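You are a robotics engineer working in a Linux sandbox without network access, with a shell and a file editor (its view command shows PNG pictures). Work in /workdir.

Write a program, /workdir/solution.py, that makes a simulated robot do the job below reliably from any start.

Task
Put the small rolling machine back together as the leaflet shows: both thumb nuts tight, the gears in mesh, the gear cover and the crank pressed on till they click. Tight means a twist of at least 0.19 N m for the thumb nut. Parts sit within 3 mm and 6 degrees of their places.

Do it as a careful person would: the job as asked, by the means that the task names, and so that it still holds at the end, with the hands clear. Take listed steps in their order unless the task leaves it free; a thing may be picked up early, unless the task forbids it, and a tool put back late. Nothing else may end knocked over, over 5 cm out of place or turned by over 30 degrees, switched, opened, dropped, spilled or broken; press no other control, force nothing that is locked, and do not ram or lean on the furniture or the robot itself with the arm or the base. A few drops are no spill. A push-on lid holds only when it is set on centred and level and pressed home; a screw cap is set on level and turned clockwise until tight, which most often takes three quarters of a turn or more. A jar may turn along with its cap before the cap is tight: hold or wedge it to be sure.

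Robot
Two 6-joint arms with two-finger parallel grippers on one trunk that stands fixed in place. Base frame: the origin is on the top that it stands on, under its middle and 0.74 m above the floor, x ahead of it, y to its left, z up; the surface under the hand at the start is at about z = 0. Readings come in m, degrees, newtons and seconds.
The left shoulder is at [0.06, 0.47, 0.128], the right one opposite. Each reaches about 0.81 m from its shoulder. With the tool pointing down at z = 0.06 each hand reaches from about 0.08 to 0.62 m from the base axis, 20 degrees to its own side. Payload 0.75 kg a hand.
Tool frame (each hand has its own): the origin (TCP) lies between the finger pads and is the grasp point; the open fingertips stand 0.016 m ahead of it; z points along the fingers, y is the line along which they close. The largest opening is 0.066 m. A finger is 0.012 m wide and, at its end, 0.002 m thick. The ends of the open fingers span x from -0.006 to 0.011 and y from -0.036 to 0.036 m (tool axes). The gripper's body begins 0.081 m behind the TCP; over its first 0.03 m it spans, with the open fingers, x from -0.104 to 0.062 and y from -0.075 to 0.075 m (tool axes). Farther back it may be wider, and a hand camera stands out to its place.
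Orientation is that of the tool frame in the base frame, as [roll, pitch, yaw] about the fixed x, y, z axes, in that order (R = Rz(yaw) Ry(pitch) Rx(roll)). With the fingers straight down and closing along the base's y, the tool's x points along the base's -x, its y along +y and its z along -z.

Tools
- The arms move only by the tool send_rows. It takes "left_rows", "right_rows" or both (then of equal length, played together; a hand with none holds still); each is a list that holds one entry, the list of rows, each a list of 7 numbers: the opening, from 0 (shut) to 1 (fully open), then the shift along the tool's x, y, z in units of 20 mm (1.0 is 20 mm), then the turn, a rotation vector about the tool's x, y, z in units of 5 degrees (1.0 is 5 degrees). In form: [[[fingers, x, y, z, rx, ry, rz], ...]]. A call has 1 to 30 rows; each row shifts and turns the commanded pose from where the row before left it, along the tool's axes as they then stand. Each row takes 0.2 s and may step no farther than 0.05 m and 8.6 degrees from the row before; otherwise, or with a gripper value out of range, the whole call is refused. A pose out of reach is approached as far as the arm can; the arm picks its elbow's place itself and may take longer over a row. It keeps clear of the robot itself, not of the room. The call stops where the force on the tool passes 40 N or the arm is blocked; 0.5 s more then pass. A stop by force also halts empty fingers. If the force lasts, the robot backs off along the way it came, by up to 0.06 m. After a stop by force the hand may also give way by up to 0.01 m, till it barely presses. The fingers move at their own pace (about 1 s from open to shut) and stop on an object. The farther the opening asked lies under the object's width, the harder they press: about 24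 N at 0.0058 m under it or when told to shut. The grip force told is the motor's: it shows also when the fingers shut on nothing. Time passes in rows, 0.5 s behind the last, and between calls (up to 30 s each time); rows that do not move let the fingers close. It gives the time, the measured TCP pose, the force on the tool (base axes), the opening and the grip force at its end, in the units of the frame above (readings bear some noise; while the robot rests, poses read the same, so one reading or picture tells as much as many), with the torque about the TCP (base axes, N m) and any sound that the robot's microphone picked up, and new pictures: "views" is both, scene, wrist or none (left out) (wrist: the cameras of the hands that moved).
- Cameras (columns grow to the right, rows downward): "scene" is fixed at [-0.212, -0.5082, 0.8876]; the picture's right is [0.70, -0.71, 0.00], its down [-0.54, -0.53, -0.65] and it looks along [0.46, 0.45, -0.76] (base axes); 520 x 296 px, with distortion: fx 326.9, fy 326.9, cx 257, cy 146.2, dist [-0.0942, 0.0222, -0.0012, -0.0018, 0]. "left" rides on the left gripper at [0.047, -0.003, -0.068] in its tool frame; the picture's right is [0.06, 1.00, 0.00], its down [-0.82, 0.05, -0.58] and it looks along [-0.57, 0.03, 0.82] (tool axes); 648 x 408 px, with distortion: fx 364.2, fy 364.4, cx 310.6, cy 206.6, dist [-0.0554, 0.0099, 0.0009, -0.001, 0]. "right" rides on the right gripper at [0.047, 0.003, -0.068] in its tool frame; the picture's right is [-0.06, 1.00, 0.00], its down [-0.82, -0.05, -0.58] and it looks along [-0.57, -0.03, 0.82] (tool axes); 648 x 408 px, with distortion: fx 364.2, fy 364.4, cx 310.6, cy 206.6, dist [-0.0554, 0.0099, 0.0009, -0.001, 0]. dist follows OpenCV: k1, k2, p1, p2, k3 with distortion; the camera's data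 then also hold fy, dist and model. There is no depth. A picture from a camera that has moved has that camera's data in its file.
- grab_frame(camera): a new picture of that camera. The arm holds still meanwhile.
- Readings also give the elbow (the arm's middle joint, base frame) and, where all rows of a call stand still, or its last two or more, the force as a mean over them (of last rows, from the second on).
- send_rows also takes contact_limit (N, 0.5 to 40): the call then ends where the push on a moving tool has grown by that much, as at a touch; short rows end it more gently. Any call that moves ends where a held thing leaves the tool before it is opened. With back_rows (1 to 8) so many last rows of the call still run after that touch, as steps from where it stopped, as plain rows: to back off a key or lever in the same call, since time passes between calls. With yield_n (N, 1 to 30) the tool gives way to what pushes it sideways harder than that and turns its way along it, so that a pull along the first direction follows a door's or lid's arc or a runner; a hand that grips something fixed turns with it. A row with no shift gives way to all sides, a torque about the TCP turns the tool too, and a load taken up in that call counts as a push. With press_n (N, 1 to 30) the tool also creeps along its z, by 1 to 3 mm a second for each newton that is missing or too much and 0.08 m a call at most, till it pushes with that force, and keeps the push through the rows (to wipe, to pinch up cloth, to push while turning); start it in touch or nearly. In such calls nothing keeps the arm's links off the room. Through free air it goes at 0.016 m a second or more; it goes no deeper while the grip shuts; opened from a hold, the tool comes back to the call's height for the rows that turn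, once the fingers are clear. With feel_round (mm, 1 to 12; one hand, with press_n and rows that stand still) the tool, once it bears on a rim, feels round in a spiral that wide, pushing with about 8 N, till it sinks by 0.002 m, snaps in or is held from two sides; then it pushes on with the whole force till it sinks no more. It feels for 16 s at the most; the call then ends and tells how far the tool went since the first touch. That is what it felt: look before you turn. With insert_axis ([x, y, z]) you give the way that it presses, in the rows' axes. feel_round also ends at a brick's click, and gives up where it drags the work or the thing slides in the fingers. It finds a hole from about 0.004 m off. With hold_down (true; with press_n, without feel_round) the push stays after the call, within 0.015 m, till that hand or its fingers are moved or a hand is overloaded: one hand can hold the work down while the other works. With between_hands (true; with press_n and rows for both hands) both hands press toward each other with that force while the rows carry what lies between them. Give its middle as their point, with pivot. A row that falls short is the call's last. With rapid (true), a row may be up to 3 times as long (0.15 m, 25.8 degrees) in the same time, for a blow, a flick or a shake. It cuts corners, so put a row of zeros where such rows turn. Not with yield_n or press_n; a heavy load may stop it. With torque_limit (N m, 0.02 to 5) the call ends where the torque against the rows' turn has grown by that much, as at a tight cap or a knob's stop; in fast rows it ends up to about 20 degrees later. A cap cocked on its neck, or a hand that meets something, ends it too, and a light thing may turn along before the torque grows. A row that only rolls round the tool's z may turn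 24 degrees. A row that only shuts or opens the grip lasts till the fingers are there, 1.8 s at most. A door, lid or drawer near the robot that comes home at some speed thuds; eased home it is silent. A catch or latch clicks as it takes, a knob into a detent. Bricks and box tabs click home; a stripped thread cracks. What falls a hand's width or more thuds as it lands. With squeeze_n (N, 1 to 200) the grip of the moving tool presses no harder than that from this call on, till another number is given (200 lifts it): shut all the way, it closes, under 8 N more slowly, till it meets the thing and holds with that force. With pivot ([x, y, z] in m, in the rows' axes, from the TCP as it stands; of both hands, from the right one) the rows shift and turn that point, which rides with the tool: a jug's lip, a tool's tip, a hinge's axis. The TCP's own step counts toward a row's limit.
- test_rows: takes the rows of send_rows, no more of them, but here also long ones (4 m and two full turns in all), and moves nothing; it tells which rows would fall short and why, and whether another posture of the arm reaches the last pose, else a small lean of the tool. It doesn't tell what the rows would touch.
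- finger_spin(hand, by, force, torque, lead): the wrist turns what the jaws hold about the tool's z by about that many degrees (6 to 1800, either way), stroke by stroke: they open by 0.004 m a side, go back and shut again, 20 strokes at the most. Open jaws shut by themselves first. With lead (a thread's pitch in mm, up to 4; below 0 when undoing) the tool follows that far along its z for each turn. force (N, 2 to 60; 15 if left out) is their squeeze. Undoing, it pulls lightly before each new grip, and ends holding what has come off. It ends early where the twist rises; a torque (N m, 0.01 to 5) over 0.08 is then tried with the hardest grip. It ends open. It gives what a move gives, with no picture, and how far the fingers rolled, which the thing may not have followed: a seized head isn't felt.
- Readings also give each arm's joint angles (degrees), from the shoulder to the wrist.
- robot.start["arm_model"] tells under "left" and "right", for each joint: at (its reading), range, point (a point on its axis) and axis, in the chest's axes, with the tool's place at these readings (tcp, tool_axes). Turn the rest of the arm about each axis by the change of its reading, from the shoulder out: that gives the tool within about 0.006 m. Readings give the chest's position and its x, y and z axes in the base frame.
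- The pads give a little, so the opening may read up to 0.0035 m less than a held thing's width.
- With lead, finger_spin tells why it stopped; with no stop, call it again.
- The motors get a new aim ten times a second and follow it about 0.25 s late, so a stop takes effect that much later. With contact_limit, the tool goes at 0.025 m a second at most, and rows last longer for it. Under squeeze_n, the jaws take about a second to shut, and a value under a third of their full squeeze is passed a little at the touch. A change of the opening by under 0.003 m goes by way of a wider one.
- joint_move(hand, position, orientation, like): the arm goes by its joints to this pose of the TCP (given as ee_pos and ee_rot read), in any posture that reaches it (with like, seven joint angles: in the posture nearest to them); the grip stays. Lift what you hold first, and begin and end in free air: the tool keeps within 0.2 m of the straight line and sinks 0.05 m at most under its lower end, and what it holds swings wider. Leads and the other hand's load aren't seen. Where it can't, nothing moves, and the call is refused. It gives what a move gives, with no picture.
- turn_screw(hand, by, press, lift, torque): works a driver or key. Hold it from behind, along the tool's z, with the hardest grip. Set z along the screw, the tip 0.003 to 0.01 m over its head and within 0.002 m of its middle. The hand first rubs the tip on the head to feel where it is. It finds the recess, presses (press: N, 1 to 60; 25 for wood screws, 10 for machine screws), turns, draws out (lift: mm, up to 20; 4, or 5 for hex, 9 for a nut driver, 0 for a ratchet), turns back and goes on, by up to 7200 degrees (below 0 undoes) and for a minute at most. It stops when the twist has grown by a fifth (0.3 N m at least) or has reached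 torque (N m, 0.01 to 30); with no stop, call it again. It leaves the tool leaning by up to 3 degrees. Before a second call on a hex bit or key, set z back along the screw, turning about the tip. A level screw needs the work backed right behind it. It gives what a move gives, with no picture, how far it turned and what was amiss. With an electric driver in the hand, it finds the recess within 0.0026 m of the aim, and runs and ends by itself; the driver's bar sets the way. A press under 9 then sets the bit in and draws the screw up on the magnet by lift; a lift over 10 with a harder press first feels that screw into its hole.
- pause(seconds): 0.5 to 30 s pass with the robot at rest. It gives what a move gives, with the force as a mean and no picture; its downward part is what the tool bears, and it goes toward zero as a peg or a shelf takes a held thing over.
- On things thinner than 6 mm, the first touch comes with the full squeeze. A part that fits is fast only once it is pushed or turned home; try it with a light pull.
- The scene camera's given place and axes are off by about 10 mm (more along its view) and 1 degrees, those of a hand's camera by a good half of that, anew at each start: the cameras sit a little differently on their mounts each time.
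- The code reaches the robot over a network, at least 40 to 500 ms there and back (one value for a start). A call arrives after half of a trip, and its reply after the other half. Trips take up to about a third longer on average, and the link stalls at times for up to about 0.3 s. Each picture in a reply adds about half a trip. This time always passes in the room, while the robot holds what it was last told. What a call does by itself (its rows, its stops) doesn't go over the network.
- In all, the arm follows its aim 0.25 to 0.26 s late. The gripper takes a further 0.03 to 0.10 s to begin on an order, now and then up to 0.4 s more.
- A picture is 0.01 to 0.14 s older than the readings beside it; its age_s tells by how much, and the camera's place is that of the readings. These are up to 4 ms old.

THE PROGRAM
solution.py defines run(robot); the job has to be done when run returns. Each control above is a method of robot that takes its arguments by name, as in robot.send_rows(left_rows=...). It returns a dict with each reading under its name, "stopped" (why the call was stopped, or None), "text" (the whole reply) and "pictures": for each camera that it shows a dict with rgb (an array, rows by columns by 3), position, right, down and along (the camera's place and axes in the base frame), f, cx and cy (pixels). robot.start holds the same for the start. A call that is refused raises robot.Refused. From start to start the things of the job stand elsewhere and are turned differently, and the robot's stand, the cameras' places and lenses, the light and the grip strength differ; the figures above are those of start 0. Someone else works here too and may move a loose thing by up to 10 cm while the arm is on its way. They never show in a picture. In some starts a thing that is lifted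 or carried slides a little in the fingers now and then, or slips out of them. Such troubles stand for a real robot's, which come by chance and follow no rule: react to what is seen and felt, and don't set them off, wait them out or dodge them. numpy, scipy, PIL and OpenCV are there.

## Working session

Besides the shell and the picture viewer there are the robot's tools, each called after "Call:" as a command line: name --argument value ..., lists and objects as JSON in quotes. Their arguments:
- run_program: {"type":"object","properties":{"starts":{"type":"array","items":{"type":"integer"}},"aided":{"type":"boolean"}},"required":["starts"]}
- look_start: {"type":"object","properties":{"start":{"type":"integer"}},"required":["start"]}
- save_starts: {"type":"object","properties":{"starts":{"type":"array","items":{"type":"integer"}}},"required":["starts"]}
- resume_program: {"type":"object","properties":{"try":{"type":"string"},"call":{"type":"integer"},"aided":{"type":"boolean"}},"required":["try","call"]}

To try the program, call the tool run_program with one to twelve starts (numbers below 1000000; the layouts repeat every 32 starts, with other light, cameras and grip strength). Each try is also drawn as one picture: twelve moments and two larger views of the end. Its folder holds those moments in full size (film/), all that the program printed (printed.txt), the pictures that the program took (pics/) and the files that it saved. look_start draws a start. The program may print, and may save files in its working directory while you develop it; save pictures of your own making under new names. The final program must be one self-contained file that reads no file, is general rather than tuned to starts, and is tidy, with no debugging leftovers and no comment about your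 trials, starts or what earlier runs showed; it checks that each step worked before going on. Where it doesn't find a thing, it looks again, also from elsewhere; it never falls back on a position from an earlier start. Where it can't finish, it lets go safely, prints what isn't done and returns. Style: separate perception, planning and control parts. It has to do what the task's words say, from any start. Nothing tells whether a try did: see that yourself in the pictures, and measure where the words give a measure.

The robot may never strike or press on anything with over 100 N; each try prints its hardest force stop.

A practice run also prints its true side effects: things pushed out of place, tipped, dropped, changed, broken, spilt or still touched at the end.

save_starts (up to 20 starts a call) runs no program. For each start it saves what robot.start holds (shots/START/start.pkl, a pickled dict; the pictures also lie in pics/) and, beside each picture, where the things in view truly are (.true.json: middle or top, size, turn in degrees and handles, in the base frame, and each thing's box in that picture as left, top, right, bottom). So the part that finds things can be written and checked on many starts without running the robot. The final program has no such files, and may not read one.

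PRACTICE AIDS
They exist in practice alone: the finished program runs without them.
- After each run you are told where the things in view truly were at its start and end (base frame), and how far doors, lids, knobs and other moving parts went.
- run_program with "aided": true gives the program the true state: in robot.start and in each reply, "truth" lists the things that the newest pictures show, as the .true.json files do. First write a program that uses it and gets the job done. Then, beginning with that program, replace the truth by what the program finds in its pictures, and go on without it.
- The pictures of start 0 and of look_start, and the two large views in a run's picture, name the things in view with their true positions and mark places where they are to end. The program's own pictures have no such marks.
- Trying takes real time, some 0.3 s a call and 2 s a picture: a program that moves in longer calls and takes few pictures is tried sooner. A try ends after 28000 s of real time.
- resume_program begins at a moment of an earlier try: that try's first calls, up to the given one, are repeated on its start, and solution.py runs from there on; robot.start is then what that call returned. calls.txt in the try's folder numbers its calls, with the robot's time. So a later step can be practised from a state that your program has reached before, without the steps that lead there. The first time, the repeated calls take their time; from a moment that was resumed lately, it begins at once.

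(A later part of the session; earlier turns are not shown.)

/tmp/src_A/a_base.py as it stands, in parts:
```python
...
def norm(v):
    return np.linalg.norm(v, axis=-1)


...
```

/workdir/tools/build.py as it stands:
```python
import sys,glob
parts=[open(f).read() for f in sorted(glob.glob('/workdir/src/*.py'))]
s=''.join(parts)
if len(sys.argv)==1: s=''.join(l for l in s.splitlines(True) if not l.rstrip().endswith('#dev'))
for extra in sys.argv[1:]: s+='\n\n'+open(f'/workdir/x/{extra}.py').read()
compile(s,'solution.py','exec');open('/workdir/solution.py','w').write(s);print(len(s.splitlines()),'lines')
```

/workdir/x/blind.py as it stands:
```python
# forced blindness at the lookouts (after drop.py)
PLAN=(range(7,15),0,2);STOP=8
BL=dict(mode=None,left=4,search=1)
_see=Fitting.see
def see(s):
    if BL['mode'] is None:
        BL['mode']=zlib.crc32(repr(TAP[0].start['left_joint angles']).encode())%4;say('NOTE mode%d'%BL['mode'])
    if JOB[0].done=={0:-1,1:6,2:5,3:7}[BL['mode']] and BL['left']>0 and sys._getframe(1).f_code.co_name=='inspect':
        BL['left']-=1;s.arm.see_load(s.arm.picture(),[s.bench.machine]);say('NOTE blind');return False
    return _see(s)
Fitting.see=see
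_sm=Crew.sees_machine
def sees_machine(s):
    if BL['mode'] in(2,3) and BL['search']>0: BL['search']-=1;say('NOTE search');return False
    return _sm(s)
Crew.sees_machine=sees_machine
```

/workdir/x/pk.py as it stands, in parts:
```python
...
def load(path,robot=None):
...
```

```bash
cd /workdir; python tools/sm.py 058; sed -n 1,75p src/c_kit.py | grep -n -i "plate" ; grep -h "inspection" -A3 runs/058*/log.txt | grep -B3 "see_machine machine6" | grep -v "see_load\|^--" | cut -c1-130
```

```text
058_start1 |0 L <mode3>@84 |1 L-2 |2 L15 |3 L-16 p26:6 |4 L-6 |5 L |6 R-12 p156:13,140:10 |7 L-11 <blind>@510x4 <search>@516 ex0.75 FOUND@536 p142:2 |8 => enough 563 clock 891 wall 718 cpu 88 MB 427
058_start13 |0 L <mode2>@82 p26:3 |1 L2 p26:2 |2 L12 p26:2 |3 L6 p26:2 chk(0.81,2.3) chk(0.78,2.0) chk(0.68,-4.2) <nudge>@230x2 |4 L |5 L <blind>@290x4 <search>@296 ex0.74 FOUND@311 p156:2 |6 L15 p140:3 |7 L15 |8 => enough 437 clock 688 wall 539 cpu 70 MB 437
058_start14 |0 L6 <mode3>@81 |1 L |2 L13 p26:3 chk(0.74,-5.6) <nudge>@183x2 |3 L8 |4 L1 p156:2 |5 L1 |6 R12 |7 L21 <blind>@382x4 <search>@388 ex0.58 ex0.59 ex0.59 ex0.59 ex0.58 FOUND@440 chk(0.00,0.0) chk(0.64,-6.8) |8 => enough 464 clock 828 wall 662 cpu 111 MB 442
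058_start15 |0 L <mode0>@77 |1 L |2 L12 |3 L6 |4 L |5 L |6 L-9 |7 L12 p142:2 chk(0.69,-6.9) |8 => enough 370 clock 608 wall 467 cpu 63 MB 399
058_start20 |0 L <mode1>@89 p26:2 |1 L-1 chk(0.75,-2.4) |2 L18 p26:9 chk(0.71,-1.5) <nudge>@232x2 |3 L8 p26:3 chk(0.95,-1.7) |4 L6 |5 L |6 L18 <blind>@391x4 FOUND@401 |7 L12 |8 => enough 470 clock 801 wall 594 cpu 73 MB 405
058_start46 |0 L6 <mode2>@85 |1 L |2 L13 p26:2 |3 L6 p26:5 chk(0.84,-2.1) <nudge>@243x2 |4 L |5 L <blind>@303x4 <search>@309 ex0.80 FOUND@324 |6 R12 |7 L21 chk(0.55,-7.4) |8 => enough 449 clock 758 wall 567 cpu 74 MB 431
058_start68 |0 L <mode0>@77 |1 L |2 L12 chk(0.91,4.1) <nudge>@169x2 |3 L5 <nudge>@219x2 chk(0.83,-2.0) |4 L |5 L |6 L-9 |7 L12 |8 => enough 388 clock 672 wall 485 cpu 62 MB 426
058_start96 |0 L <mode0>@83 |1 L chk(0.76,-3.9) |2 L-7 #stop@142 DROPPED@142 ex0.83 FOUND@159 L-7 |3 L-55 <nudge>@244x2 |4 L6 |5 L |6 L-12 #stop@340 DROPPED@340 ex1.00 FOUND@354 L p140:7 |7 L12 |8 => enough 464 clock 950 wall 700 cpu 122 MB 439
5:DECK, ROD_TOP, PLATE_SEAT = 26, 156, 136
27:def plate_shape():
28:    shape = Shape("side plate", 1.5, np.pi, True).box(66, 27, 0, 6).frame(66, 27, 6, pitch=3.5)
66:HOUSING, WIPER, PLATE = housing_shape(), Bar("blue wiper", 3, 10, 120, 0.8), plate_shape()
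333 inspection [  -0. -120.   -0.] -45 cost 4.45
335    trk 68 see_machine machine6 0.8 76 [ 1.8  0.9  0.  -0.  -0.4  0.3]
363 inspection [ -0. -30.  -0.] 70 cost 2.73
365    trk 79 see_machine machine6 0.61 57 [ 0.2 -0.8  0.6  0.  -0.1 -0.6]
330 inspection [  -0. -120.   -0.] -90 cost 4.84
332    trk 70 see_machine machine6 0.74 39 [ 0.3  0.   0.2  0.   0.  -0.1]
297 inspection [0. 0. 0.] 90 cost 2.49
299    trk 64 see_machine machine6 0.59 53 [ 0.5  0.   0.6 -0.  -0.   0.3]
395 inspection [-56.57  56.57  -0.  ] 45 cost 4.74
397 NOTE blind
401    trk 82 see_machine machine6 0.83 145 [-0.1 -1.   0.1  0.   0.2 -0.3]
368 inspection [  -0. -120.    0.] -90 cost 4.78
370    trk 84 see_machine machine6 0.7 56 [ 0.2  0.8  0.2 -0.1  0.  -0.1]
325 inspection [0. 0. 0.] -90 cost 2.65
327    trk 72 see_machine machine6 0.64 56 [-0.3 -0.  -0.1  0.  -0.   0. ]
373 inspection [ -0. -30.   0.] 90 cost 2.80
375    trk 93 see_machine machine6 0.66 56 [-1.8 -0.4  0.6 -0.  -0.1  0.2]
```

```bash
cd /workdir; awk '/STATE step 6/,/STATE step 7/' runs/058_start1/log.txt | cut -c1-150 | grep -v "hover\|see_load" | head -70; awk '/STATE step 6/,/STATE step 7/' runs/058_start96/log.txt | cut -c1-150 | grep  "PECK\|see_machine\|CHECK" | head -30
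```

```text
318 STATE step 6 side plate clock 523 wall 387 cpu 51
318 plans side plate ['3.2', '2.6']
322    loc 65 sees side plate 1.0 153 [-1.8 -1.   0.1 -0.   0.   0.3]
325    loc 66 sees side plate 0.96 147 [-0.1  0.  -0.1 -0.1 -0.1 -0. ]
331 pick right side plate tilt -12 lean 0 [ 0.43  0.94  0.64 -0.09  0.14 -0.01] open 0.0533 26.9 [ 0.8  0.3 -0.7]
333 inspection [  -0. -120.   -0.] -45 cost 4.45
335    trk 68 see_machine machine6 0.8 76 [ 1.8  0.9  0.  -0.  -0.4  0.3]
342    PECK 183 [  0.96  -0.35 179.71  -0.01  -0.21  -0.13] [2.8 6.5 0.2]
343    on [  0.97  -0.42 175.8    0.08  -0.11  -0.07] [2.2 5.4 1. ]
344    on [  1.2   -0.38 173.19   0.07  -0.21  -0.13] [2.3 5.4 0.9]
345    on [  0.79  -0.47 171.21  -0.03  -0.11  -0.03] [2.  5.3 0.9]
347    PECK 167 [  1.39   0.   166.37   0.16  -0.31  -0.01] [1.3 5.  0.8]
348    on [  0.92  -1.05 159.91  -0.15  -0.41  -0.09] [2.9 6.5 0.1]
352    PECK 156 [  1.7   -0.79 156.18  -0.16  -0.81  -0.12] [1.2 3.6 3.3]
354    trk 69 see_machine machine6 0.0 0 [0. 0. 0. 0. 0. 0.]
356    PECK 156 [  1.46   0.03 156.2    0.01  -0.68  -0.1 ] [1.8 2.7 1.5]
357    on [  2.01  -0.09 156.08  -0.09  -1.19  -0.18] [1.7 0.8 3.6]
359    trk 70 see_machine machine6 0.0 0 [0. 0. 0. 0. 0. 0.]
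363    PECK 156 [  1.38   0.76 156.13  -0.02  -0.96   0.19] [1.7 4.7 3.5]
365    trk 71 see_machine machine6 0.0 0 [0. 0. 0. 0. 0. 0.]
369    PECK 156 [  1.83   0.09 156.07  -0.15  -0.61  -0.22] [ 0.7  0.  -0.8]
370    on [  2.36   0.53 156.03  -0.06  -1.01  -0.26] [0.3 3.5 5.5]
372    trk 72 see_machine machine6 0.0 0 [0. 0. 0. 0. 0. 0.]
376    PECK 156 [  1.58  -0.02 157.71  -0.06  -0.49   0.04] [1.1 4.2 0.5]
377    on [  2.25   0.36 156.07   0.02  -0.99   0.03] [1.8 5.6 3.1]
379    trk 73 see_machine machine6 0.0 0 [0. 0. 0. 0. 0. 0.]
383    PECK 156 [  1.96  -0.64 156.19  -0.22  -0.73  -0.11] [2.  3.3 4.3]
385    trk 74 see_machine machine6 0.0 0 [0. 0. 0. 0. 0. 0.]
388    PECK 156 [  0.77   0.08 156.25  -0.13  -0.9   -0.14] [2.5 4.  4.2]
390    trk 75 see_machine machine6 0.0 0 [0. 0. 0. 0. 0. 0.]
394    PECK 156 [  1.5   -0.22 155.98  -0.05  -0.8    0.23] [0.6 1.7 5.5]
396    trk 76 see_machine machine6 0.0 0 [0. 0. 0. 0. 0. 0.]
400    PECK 156 [  2.27  -0.51 156.15  -0.11  -0.73  -0.47] [0.5 1.5 5.3]
402    trk 77 see_machine machine6 0.0 0 [0. 0. 0. 0. 0. 0.]
406    PECK 156 [  0.15   0.43 155.92  -0.11  -0.52  -0.14] [1.4 3.6 0.7]
407    on [  0.21   0.36 155.71  -0.12  -0.71  -0.12] [-0.3 -0.1  4.9]
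409    trk 78 see_machine machine6 0.0 0 [0. 0. 0. 0. 0. 0.]
413    PECK 156 [  2.    -1.91 156.01  -0.25  -0.93  -0.03] [1.  0.3 6.1]
415    trk 79 see_machine machine6 0.0 0 [0. 0. 0. 0. 0. 0.]
419    PECK 156 [  2.04   0.32 156.21  -0.27  -0.75  -0.21] [2.1 3.2 3.1]
421    trk 80 see_machine machine6 0.0 0 [0. 0. 0. 0. 0. 0.]
424    PECK 156 [ -0.84  -0.22 148.57  -0.17  -0.26   0.12] [ 1.2  2.6 -0.4]
425    on [ -1.25  -0.25 149.44   0.02  -0.26   0.17] [-1.6 -2.  -2.6]
426    on [ -0.4   -0.15 148.41   0.12  -0.46   0.22] [-0.4  0.   0.3]
427    on [ -1.72   0.03 143.54   0.12  -0.06   0.15] [-0.6 -0.9 -1.1]
431    PECK 140 [ -0.07   0.4  140.11   0.11  -0.68   0.02] [ 0.2 -0.8  0.9]
432    on [ -0.06   0.31 140.01   0.11  -0.68   0.02] [-2.4 -4.3  6.1]
434    trk 81 see_machine machine6 0.62 18 [ 0.   0.  -0.1 -0.  -0.  -0. ]
438    PECK 140 [  0.46   0.84 140.19  -0.08  -0.48  -0.15] [ 0.2 -0.3  5.4]
440    trk 82 see_machine machine6 0.0 0 [0. 0. 0. 0. 0. 0.]
443    PECK 140 [  0.4    0.36 140.18   0.01  -0.39   0.13] [-1.  -2.9  6.2]
445    trk 83 see_machine machine6 0.0 0 [0. 0. 0. 0. 0. 0.]
447    PECK 140 [  0.29   0.52 140.11   0.    -0.42  -0.16] [-3.2 -3.   2.1]
448    on [  0.41   0.47 140.04  -0.39  -0.81  -0.15] [-0.4 -3.   8.5]
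450    trk 84 see_machine machine6 0.64 18 [ 0.7  0.5 -0.9 -0.  -0.  -0.1]
454    PECK 140 [  0.33  -0.15 140.17  -0.07  -0.65  -0.13] [-3.3 -3.8  2.5]
455    on [  0.35  -0.14 140.16  -0.08  -0.74  -0.12] [-0.1 -1.1  6.8]
457    trk 85 see_machine machine6 0.68 18 [-1.3 -8.9  0.9  0.1 -0.   3.1]
461    PECK 140 [  0.6    0.18 140.09  -0.    -0.62  -0.06] [ 0.1 -0.2  5.4]
463    trk 86 see_machine machine6 0.49 18 [ 0.6 -0.1 -0.7  0.   0.   0. ]
467    PECK 140 [  0.9    0.45 139.96  -0.    -0.69  -0.02] [-0.2  0.4  2.1]
468    on [  0.92   0.32 139.98  -0.1   -0.69  -0.06] [ 0.6 -1.2  8. ]
470    trk 87 see_machine machine6 0.73 18 [ 0.7  0.6 -0.8 -0.  -0.  -0.1]
474    PECK 140 [  0.65   0.12 140.06   0.03  -0.41   0.27] [-1.  -0.2  3.8]
476    trk 88 see_machine machine6 0.0 0 [0. 0. 0. 0. 0. 0.]
480    PECK 140 [  0.71   0.25 139.92  -0.19  -0.63  -0.38] [ 0.5 -1.1  6.8]
482    trk 89 see_machine machine6 0.56 12 [-0.2 -0.4  0.3  0.   0.   0.1]
485    PECK 140 [ -0.27   0.46 135.9   -0.08  -0.43  -0.18] [ 0.3 -0.1  1.6]
486    on [  0.2   -0.41 136.13  -0.27  -0.43  -0.15] [1.2 1.7 0.7]
487    seat 3 [  0.72  -0.18 136.11  -0.18  -0.63  -0.21] [0.4 1.5 2.7]
375    trk 93 see_machine machine6 0.66 56 [-1.8 -0.4  0.6 -0.  -0.1  0.2]
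380    PECK 183 [ -0.65  -0.55 178.45   0.01  -0.31  -0.13] [0.1 0.1 1.1]
385    PECK 167 [  0.67   0.24 162.33   0.2   -0.51  -0.15] [ 0.7 -0.5 -0.2]
388    PECK 156 [ -0.06  -0.05 151.7    0.01  -0.21   0.19] [-0.2 -0.7 -0.7]
393    PECK 140 [ -0.29  -0.05 139.77   0.02  -0.01   0.09] [ 0.1  0.7 11.2]
395    trk 94 see_machine machine6 0.57 22 [-0.5  0.   0.3 -0.  -0.  -0. ]
397    PECK 140 [  0.01   0.32 139.9    0.1   -0.28   0.06] [-0.9  1.3 14.6]
399    trk 95 see_machine machine6 0.71 19 [-0.5  0.1  0.3  0.  -0.  -0. ]
403    PECK 140 [ -0.05  -0.12 139.79   0.09  -0.18   0.28] [-0.2  2.2 12.2]
405    trk 96 see_machine machine6 0.55 22 [ 0.1  0.  -0.1  0.   0.  -0. ]
407    PECK 140 [  0.39   0.05 139.88   0.19  -0.4   -0.13] [-0.3  0.5 12.6]
409    trk 97 see_machine machine6 0.64 22 [ 0.2  0.1  0.1  0.   0.  -0. ]
411    PECK 140 [  0.06  -0.09 139.88   0.18  -0.44  -0.03] [-1.1  1.4  9.4]
413    trk 98 see_machine machine6 0.55 22 [ 0.1 -0.   0.1  0.   0.   0. ]
415    PECK 140 [ -0.02  -0.19 139.84   0.18  -0.34  -0.06] [-0.6  0.9 12.2]
417    trk 99 see_machine machine6 0.5 22 [-0.5  0.   0.3 -0.  -0.  -0. ]
419    PECK 140 [ -0.36   0.66 136.29  -0.1   -0.08   0.03] [-1.1 -0.4  0.1]
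427    trk 100 see_machine machine6 0.67 87 [ 0.9  0.3 -0.1 -0.1  0.1 -0.1]
427 CHECK side plate 0.92 [ 0.38 -0.83  0.2  -0.02  0.28  0.13] 149
```

```bash
cd /workdir; python tools/sm.py 05 2>/dev/null | grep -o "^[0-9]*_start[0-9]*\||6 [^|]*" | paste - - | awk '{printf "%s; ", $0}' | sed 's/_start/_/g' | cut -c1-3000
```

```text
050_15	|6 L-9 L9 p140:4 ; 050_25	|6 R put0 L9 ; 050_26	|6 L ; 050_27	|6 L18 p140:2 ; 050_28	|6 L p140:2 chk(0.98,2.6) chk(1.00,2.3) chk(0.98,2.3) ; 050_29	|6 R put0 L ; 050_30	|6 L p140:2 ; 050_31	|6 L ; 
```

```bash
cd /workdir; for r in 052 053 054 055 056; do python tools/sm.py $r 2>/dev/null | while read l; do echo -n "$(echo $l | cut -d' ' -f1 | sed 's/_start/_/') $(echo $l | grep -o '|6 [^|]*' | cut -c3-60); "; done; done; echo; awk '/STATE step 7/,/STATE step 8/' runs/058_start14/log.txt | cut -c1-150 | grep -v "hover\|see_load\|loc .* hunches" | head -60
```

```text
052_1  R-9 <the side plate cannot be set in as it is h inspect<r; 052_10  R FORCED@334 DROPPED@334 ex1.00 FOUND@347 R L8 L-9 put0 L; 052_12  L p140:5 ; 052_19  L FORCED@431 DROPPED@431 ex0.98 FOUND@444 <SB no arm can ; 052_22 ; 052_3  R put0 L ; 052_5  L ; 052_7  L p140:3 ; 053_13  L18 p156:2 ; 053_14  R9 ; 053_33  R-9 chk(0.96,2.1) ; 053_34 ; 053_48  R18 ; 053_50  R put0 L p156:2 ; 053_54  R-9 p140:6 ; 053_83  L p140:6 ; 054_33  R-9 ; 054_34  L p140:2 ; 054_65  R-9 ; 054_66  L ; 054_67  R put0 L ; 054_68  L-9 p140:5 ; 054_69  L ; 054_70  L30 ; 055_34  L ; 055_35  R put0 L ; 055_37  L ; 055_66  L p140:5 ; 055_67  R put0 L ; 055_69  L p140:4 ; 055_82  R put0 L ; 055_86  R-9 ; 056_34  L p156:4,140:10 ; 056_38  R put0 L6 p140:2 ; 056_39  L p156:2,140:4 ; 056_41  R put0 L p140:4 chk(0.99,2.1) ; 056_47  L-9 ; 056_49  L-6 ; 056_51  L p140:5 ; 056_66  L p140:5 ; 
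364 STATE step 7 nylon bush clock 578 wall 409 cpu 42
364 plans nylon bush ['2.2', '3.6']
364 plans nylon bush ['inf', '3.3', '4.0']
368    loc 72 sees nylon bush 0.91 99 [ 0.7 -1.4 -0.7  0.1  0.   0. ]
371    loc 73 sees nylon bush 0.93 92 [-0.4 -0.2  1.  -0.  -0.1 -0. ]
378 pick left nylon bush tilt 21 lean 0 [ 0.04  0.01 -0.09 -0.03 -0.16  0.15] open 0.0189 33.3 [-0.9  0.5  3.7]
380 inspection [0. 0. 0.] 0 cost 0.49
382 NOTE blind
382 inspection [-50.   0.   0.] 0 cost 1.29
384 NOTE blind
384 inspection [35.36 35.36  0.  ] 0 cost 1.34
386 NOTE blind
386 inspection [-56.57  56.57   0.  ] 0 cost 1.75
388 NOTE blind
388 NOTE search
393 sweep left 0.492
395 sweep left 0.384
402 EXAMINED machine 3 0.58 [252.12  54.79   0.19   0.34   2.05  36.29] [257.87  57.13  -0.6    0.23  -0.3   37.34]
404 sweep right 0.310
410 EXAMINED machine 3 0.59 [255.67  57.81  -1.22   0.31   0.19  37.57] [257.8   56.96  -0.61   0.16  -0.28  37.32]
412 sweep right 0.198
418 EXAMINED machine 3 0.59 [256.06  65.8   -4.19   3.06   0.31  37.19] [257.75  57.45  -0.58   0.3   -0.16  37.39]
420 sweep right 0.170
426 EXAMINED machine 3 0.59 [257.45  57.1   -0.21   0.35  -0.21  37.36] [257.07  57.06  -0.57   0.26  -0.08  37.42]
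428 sweep right 0.186
434 EXAMINED machine 3 0.58 [253.18  49.02   4.84  -2.     1.63  38.34] [257.66  57.33  -0.42   0.27  -0.25  37.44]
437    trk 102 see_machine machine7 0.54 369 [ 0.2  0.  -0.3  0.2 -0.2  0.1]
440    trk 103 see_machine machine7 0.6 433 [-0.4  1.  -0.2  0.4  0.1  0.3]
440 FOUND machine [256.58  57.12  -0.22   0.33   0.27  37.58]
447    PECK 183 [ -0.38  -0.29 180.28  -0.02  -0.21  -0.3 ] [ 1.7 -5.1  1.5]
448    on [ -0.96   0.05 178.76   0.06  -0.1   -0.11] [ 1.2 -1.5  1.3]
449    on [ -0.5   -0.03 176.67   0.14  -0.19   0.09] [ 0.2 -1.   0.9]
450    on [ -0.47   0.79 172.23   0.24  -0.1   -0.09] [ 0.4 -0.7  1.1]
453    PECK 142 [ -0.57  -0.08 139.55  -0.02  -0.12  -0.11] [ 0.6 -2.3  1.8]
454    on [ -0.54   0.31 136.85  -0.02  -0.12  -0.08] [ 1.4 -2.6  5.4]
455    seat 3 [ -0.48   0.38 136.81   0.24  -0.01  -0.08] [-0.2 -1.9  9. ]
461    trk 104 see_machine machine7 0.79 380 [ 0.2  0.1 -0.4  0.  -0.1 -0.3]
461 CHECK nylon bush 0.00 [0. 0. 0. 0. 0. 0.] 0
463    trk 105 see_machine machine7 0.82 267 [-1.2 -1.1 -0.4 -0.4  0.4  0. ]
463 CHECK nylon bush 0.64 [-0.7   0.11 -6.85 -0.37 -0.49  0.01] 51
463 STATE step 8 nylon bush clock 822 wall 661 cpu 111
```

```bash
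cd /workdir; python tools/build.py; python tools/lint.py | grep -v "unused local"; awk 'length>120' solution.py | wc -l; cp solution.py /tmp/final_B.py; rm -rf /tmp/src_B; cp -r src /tmp/src_B
```

```text
3114 lines
unused globals ['run']
3114 lines; over 120: []
0
```

Call:
run_program --starts '[128,129,138,140,141,142,144,153]'

```text
start 128: the program ran to its end; ended at 1686 s after 921 calls; force stops 0; side effects: none; picture: runs/059_start128/film.png
truly, at the start (base frame, m): end housing middle [0.145, 0.175, 0.078], turned 84.0 degrees; long roller middle [0.32, 0.36, 0.093], turned -96.0 degrees; short roller middle [0.314, 0.301, 0.085], turned -96.0 degrees; side plate middle [0.29, -0.109, 0.015], turned -80.0 degrees; blue wiper middle [0.25, 0.367, 0.066], turned -96.0 degrees; spacer tube middle [0.308, 0.241, 0.075], turned -96.0 degrees; nylon bush middle [0.212, 0.051, 0.007], turned -7.0 degrees; brass gear middle [0.234, 0.14, 0.005], turned -57.0 degrees; blue wiper middle [0.244, 0.307, 0.066], turned -96.0 degrees; spacer tube middle [0.238, 0.248, 0.075], turned -96.0 degrees; nylon bush middle [0.132, -0.183, 0.007], turned 45.0 degrees; brass gear middle [0.404, 0.074, 0.005], turned 48.0 degrees; thumb nut middle [0.283, 0.043, 0.009], turned -78.0 degrees; thumb nut middle [0.364, 0.006, 0.009], turned -44.0 degrees; gear cover middle [0.096, -0.286, 0.013], turned -27.0 degrees; crank middle [0.407, 0.241, 0.018], turned -120.0 degrees
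truly, at the end (base frame, m): end housing middle [0.143, 0.18, 0.078], turned 81.0 degrees; long roller middle [0.144, 0.193, 0.099], turned -144.0 degrees; short roller middle [0.14, 0.167, 0.091], turned -159.0 degrees; side plate middle [0.142, 0.18, 0.139], turned -99.0 degrees; blue wiper middle [0.147, 0.212, 0.074], turned -99.0 degrees; spacer tube middle [0.151, 0.233, 0.081], turned -140.0 degrees; blue wiper middle [0.137, 0.148, 0.074], turned -100.0 degrees; spacer tube middle [0.134, 0.127, 0.081], turned -130.0 degrees; thumb nut middle [0.151, 0.233, 0.15], turned -138.0 degrees; thumb nut middle [0.134, 0.127, 0.15], turned -105.0 degrees; gear cover middle [0.142, 0.18, 0.155], turned 81.0 degrees; crank middle [0.15, 0.226, 0.187], turned 81.0 degrees; clear barrel middle [0.29, -0.51, 0.056], turned -90.0 degrees; knurled head middle [0.28, -0.43, 0.011], turned -90.0 degrees; teal end cap middle [0.27, -0.365, 0.008], turned 90.0 degrees; pine parts block middle [0.277, 0.306, 0.02], turned -95.0 degrees

start 129: the program ran to its end; ended at 1585 s after 867 calls; force stops 0; side effects: none; picture: runs/059_start129/film.png
truly, at the start (base frame, m): end housing middle [0.266, 0.06, 0.078], turned -100.0 degrees; long roller middle [0.276, 0.415, 0.093], turned -71.0 degrees; short roller middle [0.296, 0.358, 0.085], turned -71.0 degrees; side plate middle [0.318, -0.108, 0.015], turned -107.0 degrees; blue wiper middle [0.21, 0.392, 0.066], turned -71.0 degrees; spacer tube middle [0.315, 0.301, 0.075], turned -71.0 degrees; nylon bush middle [0.217, -0.067, 0.007], turned 115.0 degrees; brass gear middle [0.324, 0.184, 0.005], turned -103.0 degrees; blue wiper middle [0.229, 0.336, 0.066], turned -71.0 degrees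; spacer tube middle [0.249, 0.279, 0.075], turned -71.0 degrees; nylon bush middle [0.156, 0.069, 0.007], turned -66.0 degrees; brass gear middle [0.405, 0.031, 0.005], turned 25.0 degrees; thumb nut middle [0.254, -0.319, 0.009], turned -103.0 degrees; thumb nut middle [0.274, 0.181, 0.009], turned 83.0 degrees; gear cover middle [0.312, -0.245, 0.013], turned -74.0 degrees; crank middle [0.401, 0.221, 0.018], turned 95.0 degrees
truly, at the end (base frame, m): end housing middle [0.262, 0.062, 0.078], turned -101.0 degrees; long roller middle [0.259, 0.049, 0.099], turned -166.0 degrees; short roller middle [0.264, 0.075, 0.091], turned -149.0 degrees; side plate middle [0.262, 0.062, 0.139], turned -102.0 degrees; blue wiper middle [0.268, 0.093, 0.074], turned -102.0 degrees; spacer tube middle [0.251, 0.009, 0.081], turned -139.0 degrees; blue wiper middle [0.256, 0.031, 0.074], turned -101.0 degrees; spacer tube middle [0.273, 0.115, 0.081], turned -101.0 degrees; thumb nut middle [0.251, 0.009, 0.15], turned -114.0 degrees; thumb nut middle [0.273, 0.115, 0.15], turned -45.0 degrees; gear cover middle [0.262, 0.062, 0.155], turned -102.0 degrees; crank middle [0.253, 0.016, 0.187], turned -101.0 degrees; clear barrel middle [0.29, -0.51, 0.056], turned -90.0 degrees; knurled head middle [0.28, -0.43, 0.011], turned -90.0 degrees; teal end cap middle [0.27, -0.365, 0.008], turned 90.0 degrees; pine parts block middle [0.261, 0.349, 0.02], turned -71.0 degrees

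start 138: the program ran to its end; ended at 1952 s after 1197 calls; force stops 0; side effects: none; picture: runs/059_start138/film.png
truly, at the start (base frame, m): end housing middle [0.193, 0.013, 0.078], turned -94.0 degrees; long roller middle [0.423, 0.334, 0.093], turned -121.0 degrees; short roller middle [0.392, 0.282, 0.085], turned -121.0 degrees; side plate middle [0.413, -0.115, 0.015], turned -111.0 degrees; blue wiper middle [0.362, 0.37, 0.066], turned -121.0 degrees; spacer tube middle [0.361, 0.231, 0.075], turned -121.0 degrees; nylon bush middle [0.366, 0.089, 0.007], turned 26.0 degrees; brass gear middle [0.293, -0.163, 0.005], turned -107.0 degrees; blue wiper middle [0.332, 0.318, 0.066], turned -121.0 degrees; spacer tube middle [0.301, 0.266, 0.075], turned -121.0 degrees; nylon bush middle [0.07, -0.068, 0.007], turned -122.0 degrees; brass gear middle [0.279, -0.016, 0.005], turned 172.0 degrees; thumb nut middle [0.43, 0.14, 0.009], turned 26.0 degrees; thumb nut middle [0.35, -0.219, 0.009], turned -67.0 degrees; gear cover middle [0.135, -0.194, 0.013], turned 49.0 degrees; crank middle [0.078, 0.27, 0.018], turned 66.0 degrees
truly, at the end (base frame, m): end housing middle [0.203, 0.011, 0.078], turned -95.0 degrees; long roller middle [0.202, -0.002, 0.099], turned 179.0 degrees; short roller middle [0.204, 0.025, 0.091], turned 158.0 degrees; side plate middle [0.203, 0.012, 0.139], turned -95.0 degrees; blue wiper middle [0.2, -0.021, 0.074], turned 87.0 degrees; spacer tube middle [0.198, -0.042, 0.081], turned 11.0 degrees; blue wiper middle [0.206, 0.043, 0.074], turned -95.0 degrees; spacer tube middle [0.208, 0.065, 0.081], turned 175.0 degrees; thumb nut middle [0.207, 0.065, 0.15], turned -44.0 degrees; thumb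 nut middle [0.198, -0.043, 0.15], turned -87.0 degrees; gear cover middle [0.203, 0.012, 0.155], turned 85.0 degrees; crank middle [0.199, -0.035, 0.187], turned -95.0 degrees; clear barrel middle [0.34, -0.51, 0.056], turned -90.0 degrees; knurled head middle [0.33, -0.43, 0.011], turned -90.0 degrees; teal end cap middle [0.32, -0.365, 0.008], turned 90.0 degrees; white piston middle [0.24, -0.39, 0.008], turned -90.0 degrees

start 140: the program ran to its end; ended at 1758 s after 926 calls; force stops 0; side effects: none; picture: runs/059_start140/film.png
truly, at the start (base frame, m): end housing middle [0.081, 0.303, 0.078], turned -29.0 degrees; long roller middle [0.327, 0.485, 0.093], turned -107.0 degrees; short roller middle [0.309, 0.428, 0.085], turned -107.0 degrees; side plate middle [0.259, 0.036, 0.015], turned -122.0 degrees; blue wiper middle [0.26, 0.506, 0.066], turned -107.0 degrees; spacer tube middle [0.292, 0.37, 0.075], turned -107.0 degrees; nylon bush middle [0.338, 0.3, 0.007], turned -101.0 degrees; brass gear middle [0.321, 0.176, 0.005], turned -3.0 degrees; blue wiper middle [0.241, 0.444, 0.066], turned -107.0 degrees; spacer tube middle [0.225, 0.391, 0.075], turned -107.0 degrees; nylon bush middle [0.285, 0.25, 0.007], turned 159.0 degrees; brass gear middle [0.399, 0.231, 0.005], turned -87.0 degrees; thumb nut middle [0.218, -0.122, 0.009], turned -105.0 degrees; thumb nut middle [0.228, 0.252, 0.009], turned 174.0 degrees; gear cover middle [0.324, -0.116, 0.013], turned 140.0 degrees; crank middle [0.375, 0.114, 0.018], turned -162.0 degrees
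truly, at the end (base frame, m): end housing middle [0.082, 0.307, 0.078], turned -30.0 degrees; long roller middle [0.094, 0.301, 0.099], turned -150.0 degrees; short roller middle [0.071, 0.314, 0.091], turned -121.0 degrees; side plate middle [0.082, 0.307, 0.139], turned -30.0 degrees; blue wiper middle [0.055, 0.323, 0.074], turned -29.0 degrees; spacer tube middle [0.13, 0.28, 0.081], turned -104.0 degrees; blue wiper middle [0.11, 0.291, 0.074], turned 150.0 degrees; spacer tube middle [0.036, 0.334, 0.081], turned -122.0 degrees; thumb nut middle [0.036, 0.334, 0.15], turned 55.0 degrees; thumb nut middle [0.129, 0.281, 0.15], turned 173.0 degrees; gear cover middle [0.082, 0.307, 0.155], turned -30.0 degrees; crank middle [0.122, 0.284, 0.187], turned -30.0 degrees; clear barrel middle [0.29, -0.41, 0.056], turned -90.0 degrees; pine parts block middle [0.273, 0.438, 0.02], turned -107.0 degrees; knurled head middle [0.28, -0.33, 0.011], turned -90.0 degrees; teal end cap middle [0.27, -0.265, 0.008], turned 90.0 degrees

start 141: the program ran to its end; ended at 2247 s after 1048 calls; force stops 0; side effects: none; picture: runs/059_start141/film.png
truly, at the start (base frame, m): end housing middle [0.312, 0.095, 0.078], turned 80.0 degrees; long roller middle [0.342, 0.385, 0.093], turned -72.0 degrees; short roller middle [0.361, 0.328, 0.085], turned -72.0 degrees; side plate middle [0.399, -0.061, 0.015], turned -88.0 degrees; blue wiper middle [0.275, 0.363, 0.066], turned -72.0 degrees; spacer tube middle [0.379, 0.271, 0.075], turned -72.0 degrees; nylon bush middle [0.447, -0.234, 0.007], turned -174.0 degrees; brass gear middle [0.226, 0.16, 0.005], turned -43.0 degrees; blue wiper middle [0.294, 0.306, 0.066], turned -72.0 degrees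; spacer tube middle [0.313, 0.249, 0.075], turned -72.0 degrees; nylon bush middle [0.389, 0.084, 0.007], turned -80.0 degrees; brass gear middle [0.139, 0.076, 0.005], turned 92.0 degrees; thumb nut middle [0.221, -0.041, 0.009], turned -130.0 degrees; thumb nut middle [0.439, -0.155, 0.009], turned -178.0 degrees; gear cover middle [0.221, -0.27, 0.013], turned 170.0 degrees; crank middle [0.208, 0.056, 0.018], turned -103.0 degrees
truly, at the end (base frame, m): end housing middle [0.307, 0.096, 0.078], turned 78.0 degrees; long roller middle [0.309, 0.109, 0.099], turned -162.0 degrees; short roller middle [0.304, 0.083, 0.091], turned 179.0 degrees; side plate middle [0.306, 0.096, 0.139], turned -101.0 degrees; blue wiper middle [0.313, 0.127, 0.074], turned -102.0 degrees; spacer tube middle [0.317, 0.149, 0.081], turned -145.0 degrees; blue wiper middle [0.3, 0.064, 0.074], turned -102.0 degrees; spacer tube middle [0.295, 0.043, 0.081], turned -135.0 degrees; thumb nut middle [0.317, 0.149, 0.15], turned -159.0 degrees; thumb nut middle [0.296, 0.043, 0.15], turned 157.0 degrees; gear cover middle [0.306, 0.096, 0.155], turned 78.0 degrees; crank middle [0.316, 0.14, 0.187], turned 78.0 degrees; clear barrel middle [0.29, -0.51, 0.056], turned -90.0 degrees; knurled head middle [0.28, -0.43, 0.011], turned -90.0 degrees; teal end cap middle [0.27, -0.365, 0.008], turned 90.0 degrees; pine parts block middle [0.324, 0.32, 0.02], turned -72.0 degrees

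start 142: the program ran to its end; ended at 1928 s after 1040 calls; force stops 0; side effects: none; picture: runs/059_start142/film.png
truly, at the start (base frame, m): end housing middle [0.258, 0.058, 0.078], turned 38.0 degrees; long roller middle [0.189, 0.36, 0.093], turned -53.0 degrees; short roller middle [0.226, 0.312, 0.085], turned -53.0 degrees; side plate middle [0.429, -0.061, 0.015], turned -86.0 degrees; blue wiper middle [0.133, 0.317, 0.066], turned -53.0 degrees; spacer tube middle [0.262, 0.264, 0.075], turned -53.0 degrees; nylon bush middle [0.34, -0.276, 0.007], turned -47.0 degrees; brass gear middle [0.375, 0.114, 0.005], turned 1.0 degrees; blue wiper middle [0.17, 0.27, 0.066], turned -53.0 degrees; spacer tube middle [0.206, 0.222, 0.075], turned -53.0 degrees; nylon bush middle [0.107, 0.004, 0.007], turned -59.0 degrees; brass gear middle [0.37, 0.29, 0.005], turned -53.0 degrees; thumb nut middle [0.355, -0.101, 0.009], turned 95.0 degrees; thumb nut middle [0.284, -0.102, 0.009], turned 43.0 degrees; gear cover middle [0.301, -0.191, 0.013], turned 140.0 degrees; crank middle [0.439, 0.202, 0.018], turned 149.0 degrees
truly, at the end (base frame, m): end housing middle [0.255, 0.063, 0.078], turned 37.0 degrees; long roller middle [0.266, 0.071, 0.099], turned -126.0 degrees; short roller middle [0.245, 0.055, 0.091], turned -159.0 degrees; side plate middle [0.255, 0.063, 0.139], turned 36.0 degrees; blue wiper middle [0.229, 0.044, 0.074], turned 37.0 degrees; spacer tube middle [0.299, 0.095, 0.081], turned -128.0 degrees; blue wiper middle [0.281, 0.082, 0.074], turned 37.0 degrees; spacer tube middle [0.212, 0.031, 0.081], turned -130.0 degrees; thumb nut middle [0.212, 0.031, 0.15], turned 50.0 degrees; thumb nut middle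 [0.299, 0.095, 0.15], turned 4.0 degrees; gear cover middle [0.255, 0.063, 0.155], turned 36.0 degrees; crank middle [0.293, 0.091, 0.187], turned 37.0 degrees; clear barrel middle [0.34, -0.46, 0.056], turned -90.0 degrees; knurled head middle [0.33, -0.38, 0.011], turned -90.0 degrees; brass die middle [0.24, -0.47, 0.006], turned -90.0 degrees; seal ring middle [0.24, -0.405, 0.004], turned -90.0 degrees

start 144: the program ran to its end; ended at 1708 s after 928 calls; force stops 0; side effects: none; picture: runs/059_start144/film.png
truly, at the start (base frame, m): end housing middle [0.235, 0.057, 0.078], turned 24.0 degrees; long roller middle [0.304, 0.402, 0.093], turned -104.0 degrees; short roller middle [0.29, 0.343, 0.085], turned -104.0 degrees; side plate middle [0.368, -0.099, 0.015], turned -65.0 degrees; blue wiper middle [0.236, 0.418, 0.066], turned -104.0 degrees; spacer tube middle [0.276, 0.285, 0.075], turned -104.0 degrees; nylon bush middle [0.096, -0.061, 0.007], turned 141.0 degrees; brass gear middle [0.395, 0.079, 0.005], turned -6.0 degrees; blue wiper middle [0.222, 0.36, 0.066], turned -104.0 degrees; spacer tube middle [0.208, 0.302, 0.075], turned -104.0 degrees; nylon bush middle [0.244, -0.157, 0.007], turned -33.0 degrees; thumb nut middle [0.067, -0.132, 0.009], turned 15.0 degrees; thumb nut middle [0.158, 0.168, 0.009], turned 15.0 degrees; gear cover middle [0.399, -0.23, 0.013], turned 164.0 degrees; crank middle [0.368, 0.175, 0.018], turned 168.0 degrees; pine rest middle [0.368, -0.099, 0.006], turned -65.0 degrees
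truly, at the end (base frame, m): end housing middle [0.231, 0.068, 0.078], turned 20.0 degrees; long roller middle [0.243, 0.073, 0.099], turned 151.0 degrees; short roller middle [0.219, 0.064, 0.091], turned 121.0 degrees; side plate middle [0.231, 0.069, 0.139], turned 20.0 degrees; blue wiper middle [0.201, 0.058, 0.074], turned 21.0 degrees; spacer tube middle [0.181, 0.05, 0.081], turned 139.0 degrees; blue wiper middle [0.261, 0.079, 0.074], turned -160.0 degrees; spacer tube middle [0.282, 0.087, 0.081], turned -57.0 degrees; thumb nut middle [0.181, 0.05, 0.15], turned -31.0 degrees; thumb nut middle [0.282, 0.087, 0.15], turned 41.0 degrees; gear cover middle [0.231, 0.069, 0.155], turned -160.0 degrees; crank middle [0.274, 0.085, 0.187], turned 21.0 degrees; clear barrel middle [0.29, -0.51, 0.056], turned -90.0 degrees; knurled head middle [0.28, -0.43, 0.011], turned -90.0 degrees; teal end cap middle [0.27, -0.365, 0.008], turned 90.0 degrees; pine parts block middle [0.253, 0.353, 0.02], turned -104.0 degrees

start 153: the program ran to its end; ended at 1661 s after 930 calls; force stops 0; side effects: none; picture: runs/059_start153/film.png
truly, at the start (base frame, m): end housing middle [0.3, 0.112, 0.078], turned -76.0 degrees; long roller middle [0.326, 0.371, 0.093], turned -85.0 degrees; short roller middle [0.331, 0.311, 0.085], turned -85.0 degrees; side plate middle [0.357, -0.122, 0.015], turned -79.0 degrees; blue wiper middle [0.256, 0.365, 0.066], turned -85.0 degrees; spacer tube middle [0.336, 0.251, 0.075], turned -85.0 degrees; nylon bush middle [0.177, -0.206, 0.007], turned -14.0 degrees; brass gear middle [0.184, 0.086, 0.005], turned -113.0 degrees; blue wiper middle [0.261, 0.305, 0.066], turned -85.0 degrees; spacer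 tube middle [0.267, 0.245, 0.075], turned -85.0 degrees; nylon bush middle [0.39, 0.153, 0.007], turned -51.0 degrees; brass gear middle [0.258, 0.004, 0.005], turned 151.0 degrees; thumb nut middle [0.16, 0.158, 0.009], turned -44.0 degrees; thumb nut middle [0.207, 0.001, 0.009], turned -73.0 degrees; gear cover middle [0.206, -0.114, 0.013], turned 144.0 degrees; crank middle [0.233, 0.455, 0.018], turned 133.0 degrees
truly, at the end (base frame, m): end housing middle [0.294, 0.113, 0.078], turned -80.0 degrees; long roller middle [0.297, 0.1, 0.099], turned -140.0 degrees; short roller middle [0.292, 0.127, 0.091], turned -141.0 degrees; side plate middle [0.294, 0.114, 0.139], turned -80.0 degrees; blue wiper middle [0.3, 0.082, 0.074], turned -81.0 degrees; spacer tube middle [0.303, 0.061, 0.081], turned -112.0 degrees; blue wiper middle [0.289, 0.145, 0.074], turned -80.0 degrees; spacer tube middle [0.285, 0.167, 0.081], turned -99.0 degrees; thumb nut middle [0.303, 0.06, 0.15], turned -97.0 degrees; thumb nut middle [0.285, 0.167, 0.15], turned -68.0 degrees; gear cover middle [0.294, 0.114, 0.155], turned 100.0 degrees; crank middle [0.302, 0.068, 0.187], turned -80.0 degrees; clear barrel middle [0.29, -0.51, 0.056], turned -90.0 degrees; knurled head middle [0.28, -0.43, 0.011], turned -90.0 degrees; teal end cap middle [0.27, -0.365, 0.008], turned 90.0 degrees; pine parts block middle [0.295, 0.309, 0.02], turned -86.0 degrees
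```

View /workdir/runs/059_start144/film.png

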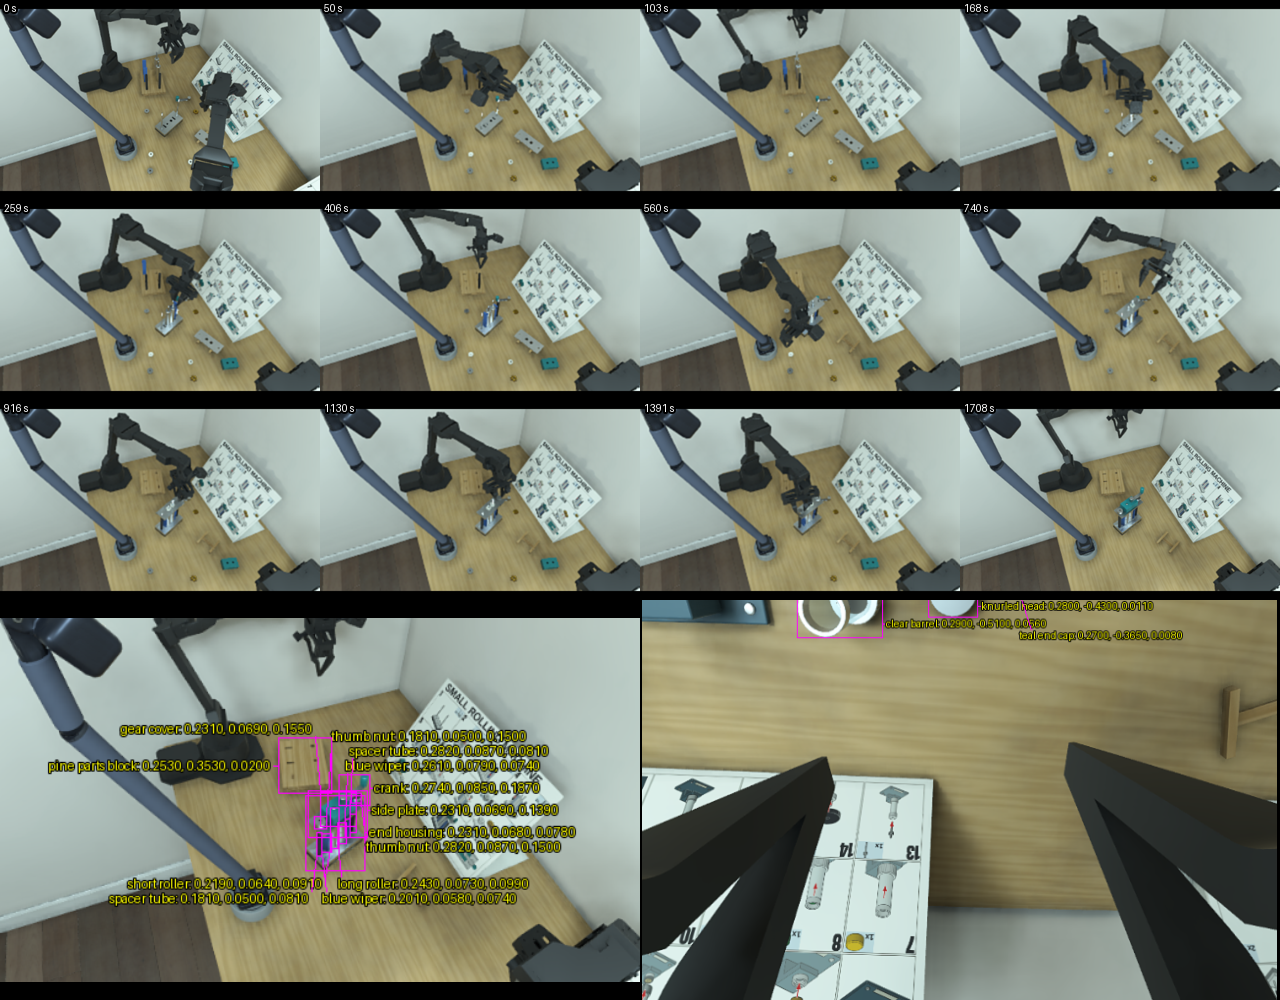

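```bash
cd /workdir; cat runs/059*/printed.txt | head; tail -5 runs/059_start144/calls.txt; ls runs/059_start144/pics/*.png | xargs -n1 basename | sort -n | tail -24 | tr '\n' ' '; cat runs/059_start144/pics/$(ls runs/059_start144/pics/*.json | xargs -n1 basename | sort -n | tail -1) | head -c 900
```

```text
924 1701.1 s send_rows
925 1702.3 s send_rows
926 1703.5 s send_rows
927 1704.2 s send_rows
928 1707.5 s send_rows
868_right.png 871_left.png 873_right.png 876_right.png 878_right.png 880_right.png 882_right.png 887_left.png 890_left.png 898_left.png 900_left.png 915_left.png 919_right.png 922_right.png 929_right.png 931_right.png 954_right.png 958_left.png 961_left.png 968_left.png 970_left.png 987_left.png 990_left.png 993_left.png {"position": [0.1528, 0.205, 0.2614], "right": [0.9288, 0.3393, -0.149], "down": [0.3097, -0.4898, 0.815], "along": [0.2036, -0.8031, -0.56], "f": 364.2, "cx": 310.6, "cy": 206.6, "fy": 364.4, "dist": [-0.0554, 0.0099, 0.0009, -0.001, 0], "model": "radial", "age_s": 0.031}
```

```bash
cd /workdir; cat > tools/gears.py <<'E'
# crops of the seated gears in final-build runs: gears.py out run:x,y ...
import sys,glob,json,cv2,numpy as np
tiles=[]
for a in sys.argv[2:]:
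    d,xy=a.split(':');P=np.array([*map(float,xy.split(',')),.155]);c=[]
    for f in sorted(glob.glob('/workdir/runs/%s/pics/*.json'%d),key=lambda f:int(f.split('/')[-1].split('_')[0])):
        if 'scene' in f: continue
        j=json.load(open(f));v=P-j['position'];z=v@j['along'];dist=np.linalg.norm(v)
        if not(.14<dist<.26 and z>.1): continue
        u=np.array([j['cx']+j['f']*(v@j['right'])/z,j['cy']+j['f']*(v@j['down'])/z]).astype(int)
        if not(60<u[0]<590 and 30<u[1]<260): continue
        im=np.pad(cv2.imread(f[:-4]+'png'),((90,90),(90,90),(0,0)))[u[1]:u[1]+180,u[0]:u[0]+180];h=cv2.cvtColor(im,cv2.COLOR_BGR2HSV)
        n=((h[...,0]>14)&(h[...,0]<34)&(h[...,1]>175)&(h[...,2]>50)).sum()*dist**2
        c.append((n,f.split('/')[-1][:-5],im))
    c=c[-14:];top=max(x[0] for x in c);n,name,im=[x for x in c if x[0]>.8*top][-1]
    im=cv2.resize(im,None,fx=2,fy=2,interpolation=cv2.INTER_CUBIC);cv2.putText(im,d[4:]+' '+name,(4,16),0,.5,(0,0,255),1);tiles.append(im)
while len(tiles)%4: tiles.append(tiles[0]*0)
cv2.imwrite(sys.argv[1],np.vstack([np.hstack(tiles[i:i+4]) for i in range(0,len(tiles),4)]))
E
python tools/gears.py /tmp/g.png 059_start128:.143,.18 059_start129:.262,.062 059_start138:.203,.011 059_start140:.082,.307 059_start141:.307,.096 059_start142:.255,.063 059_start144:.231,.068 059_start153:.294,.113
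```

```text
(no output)
```

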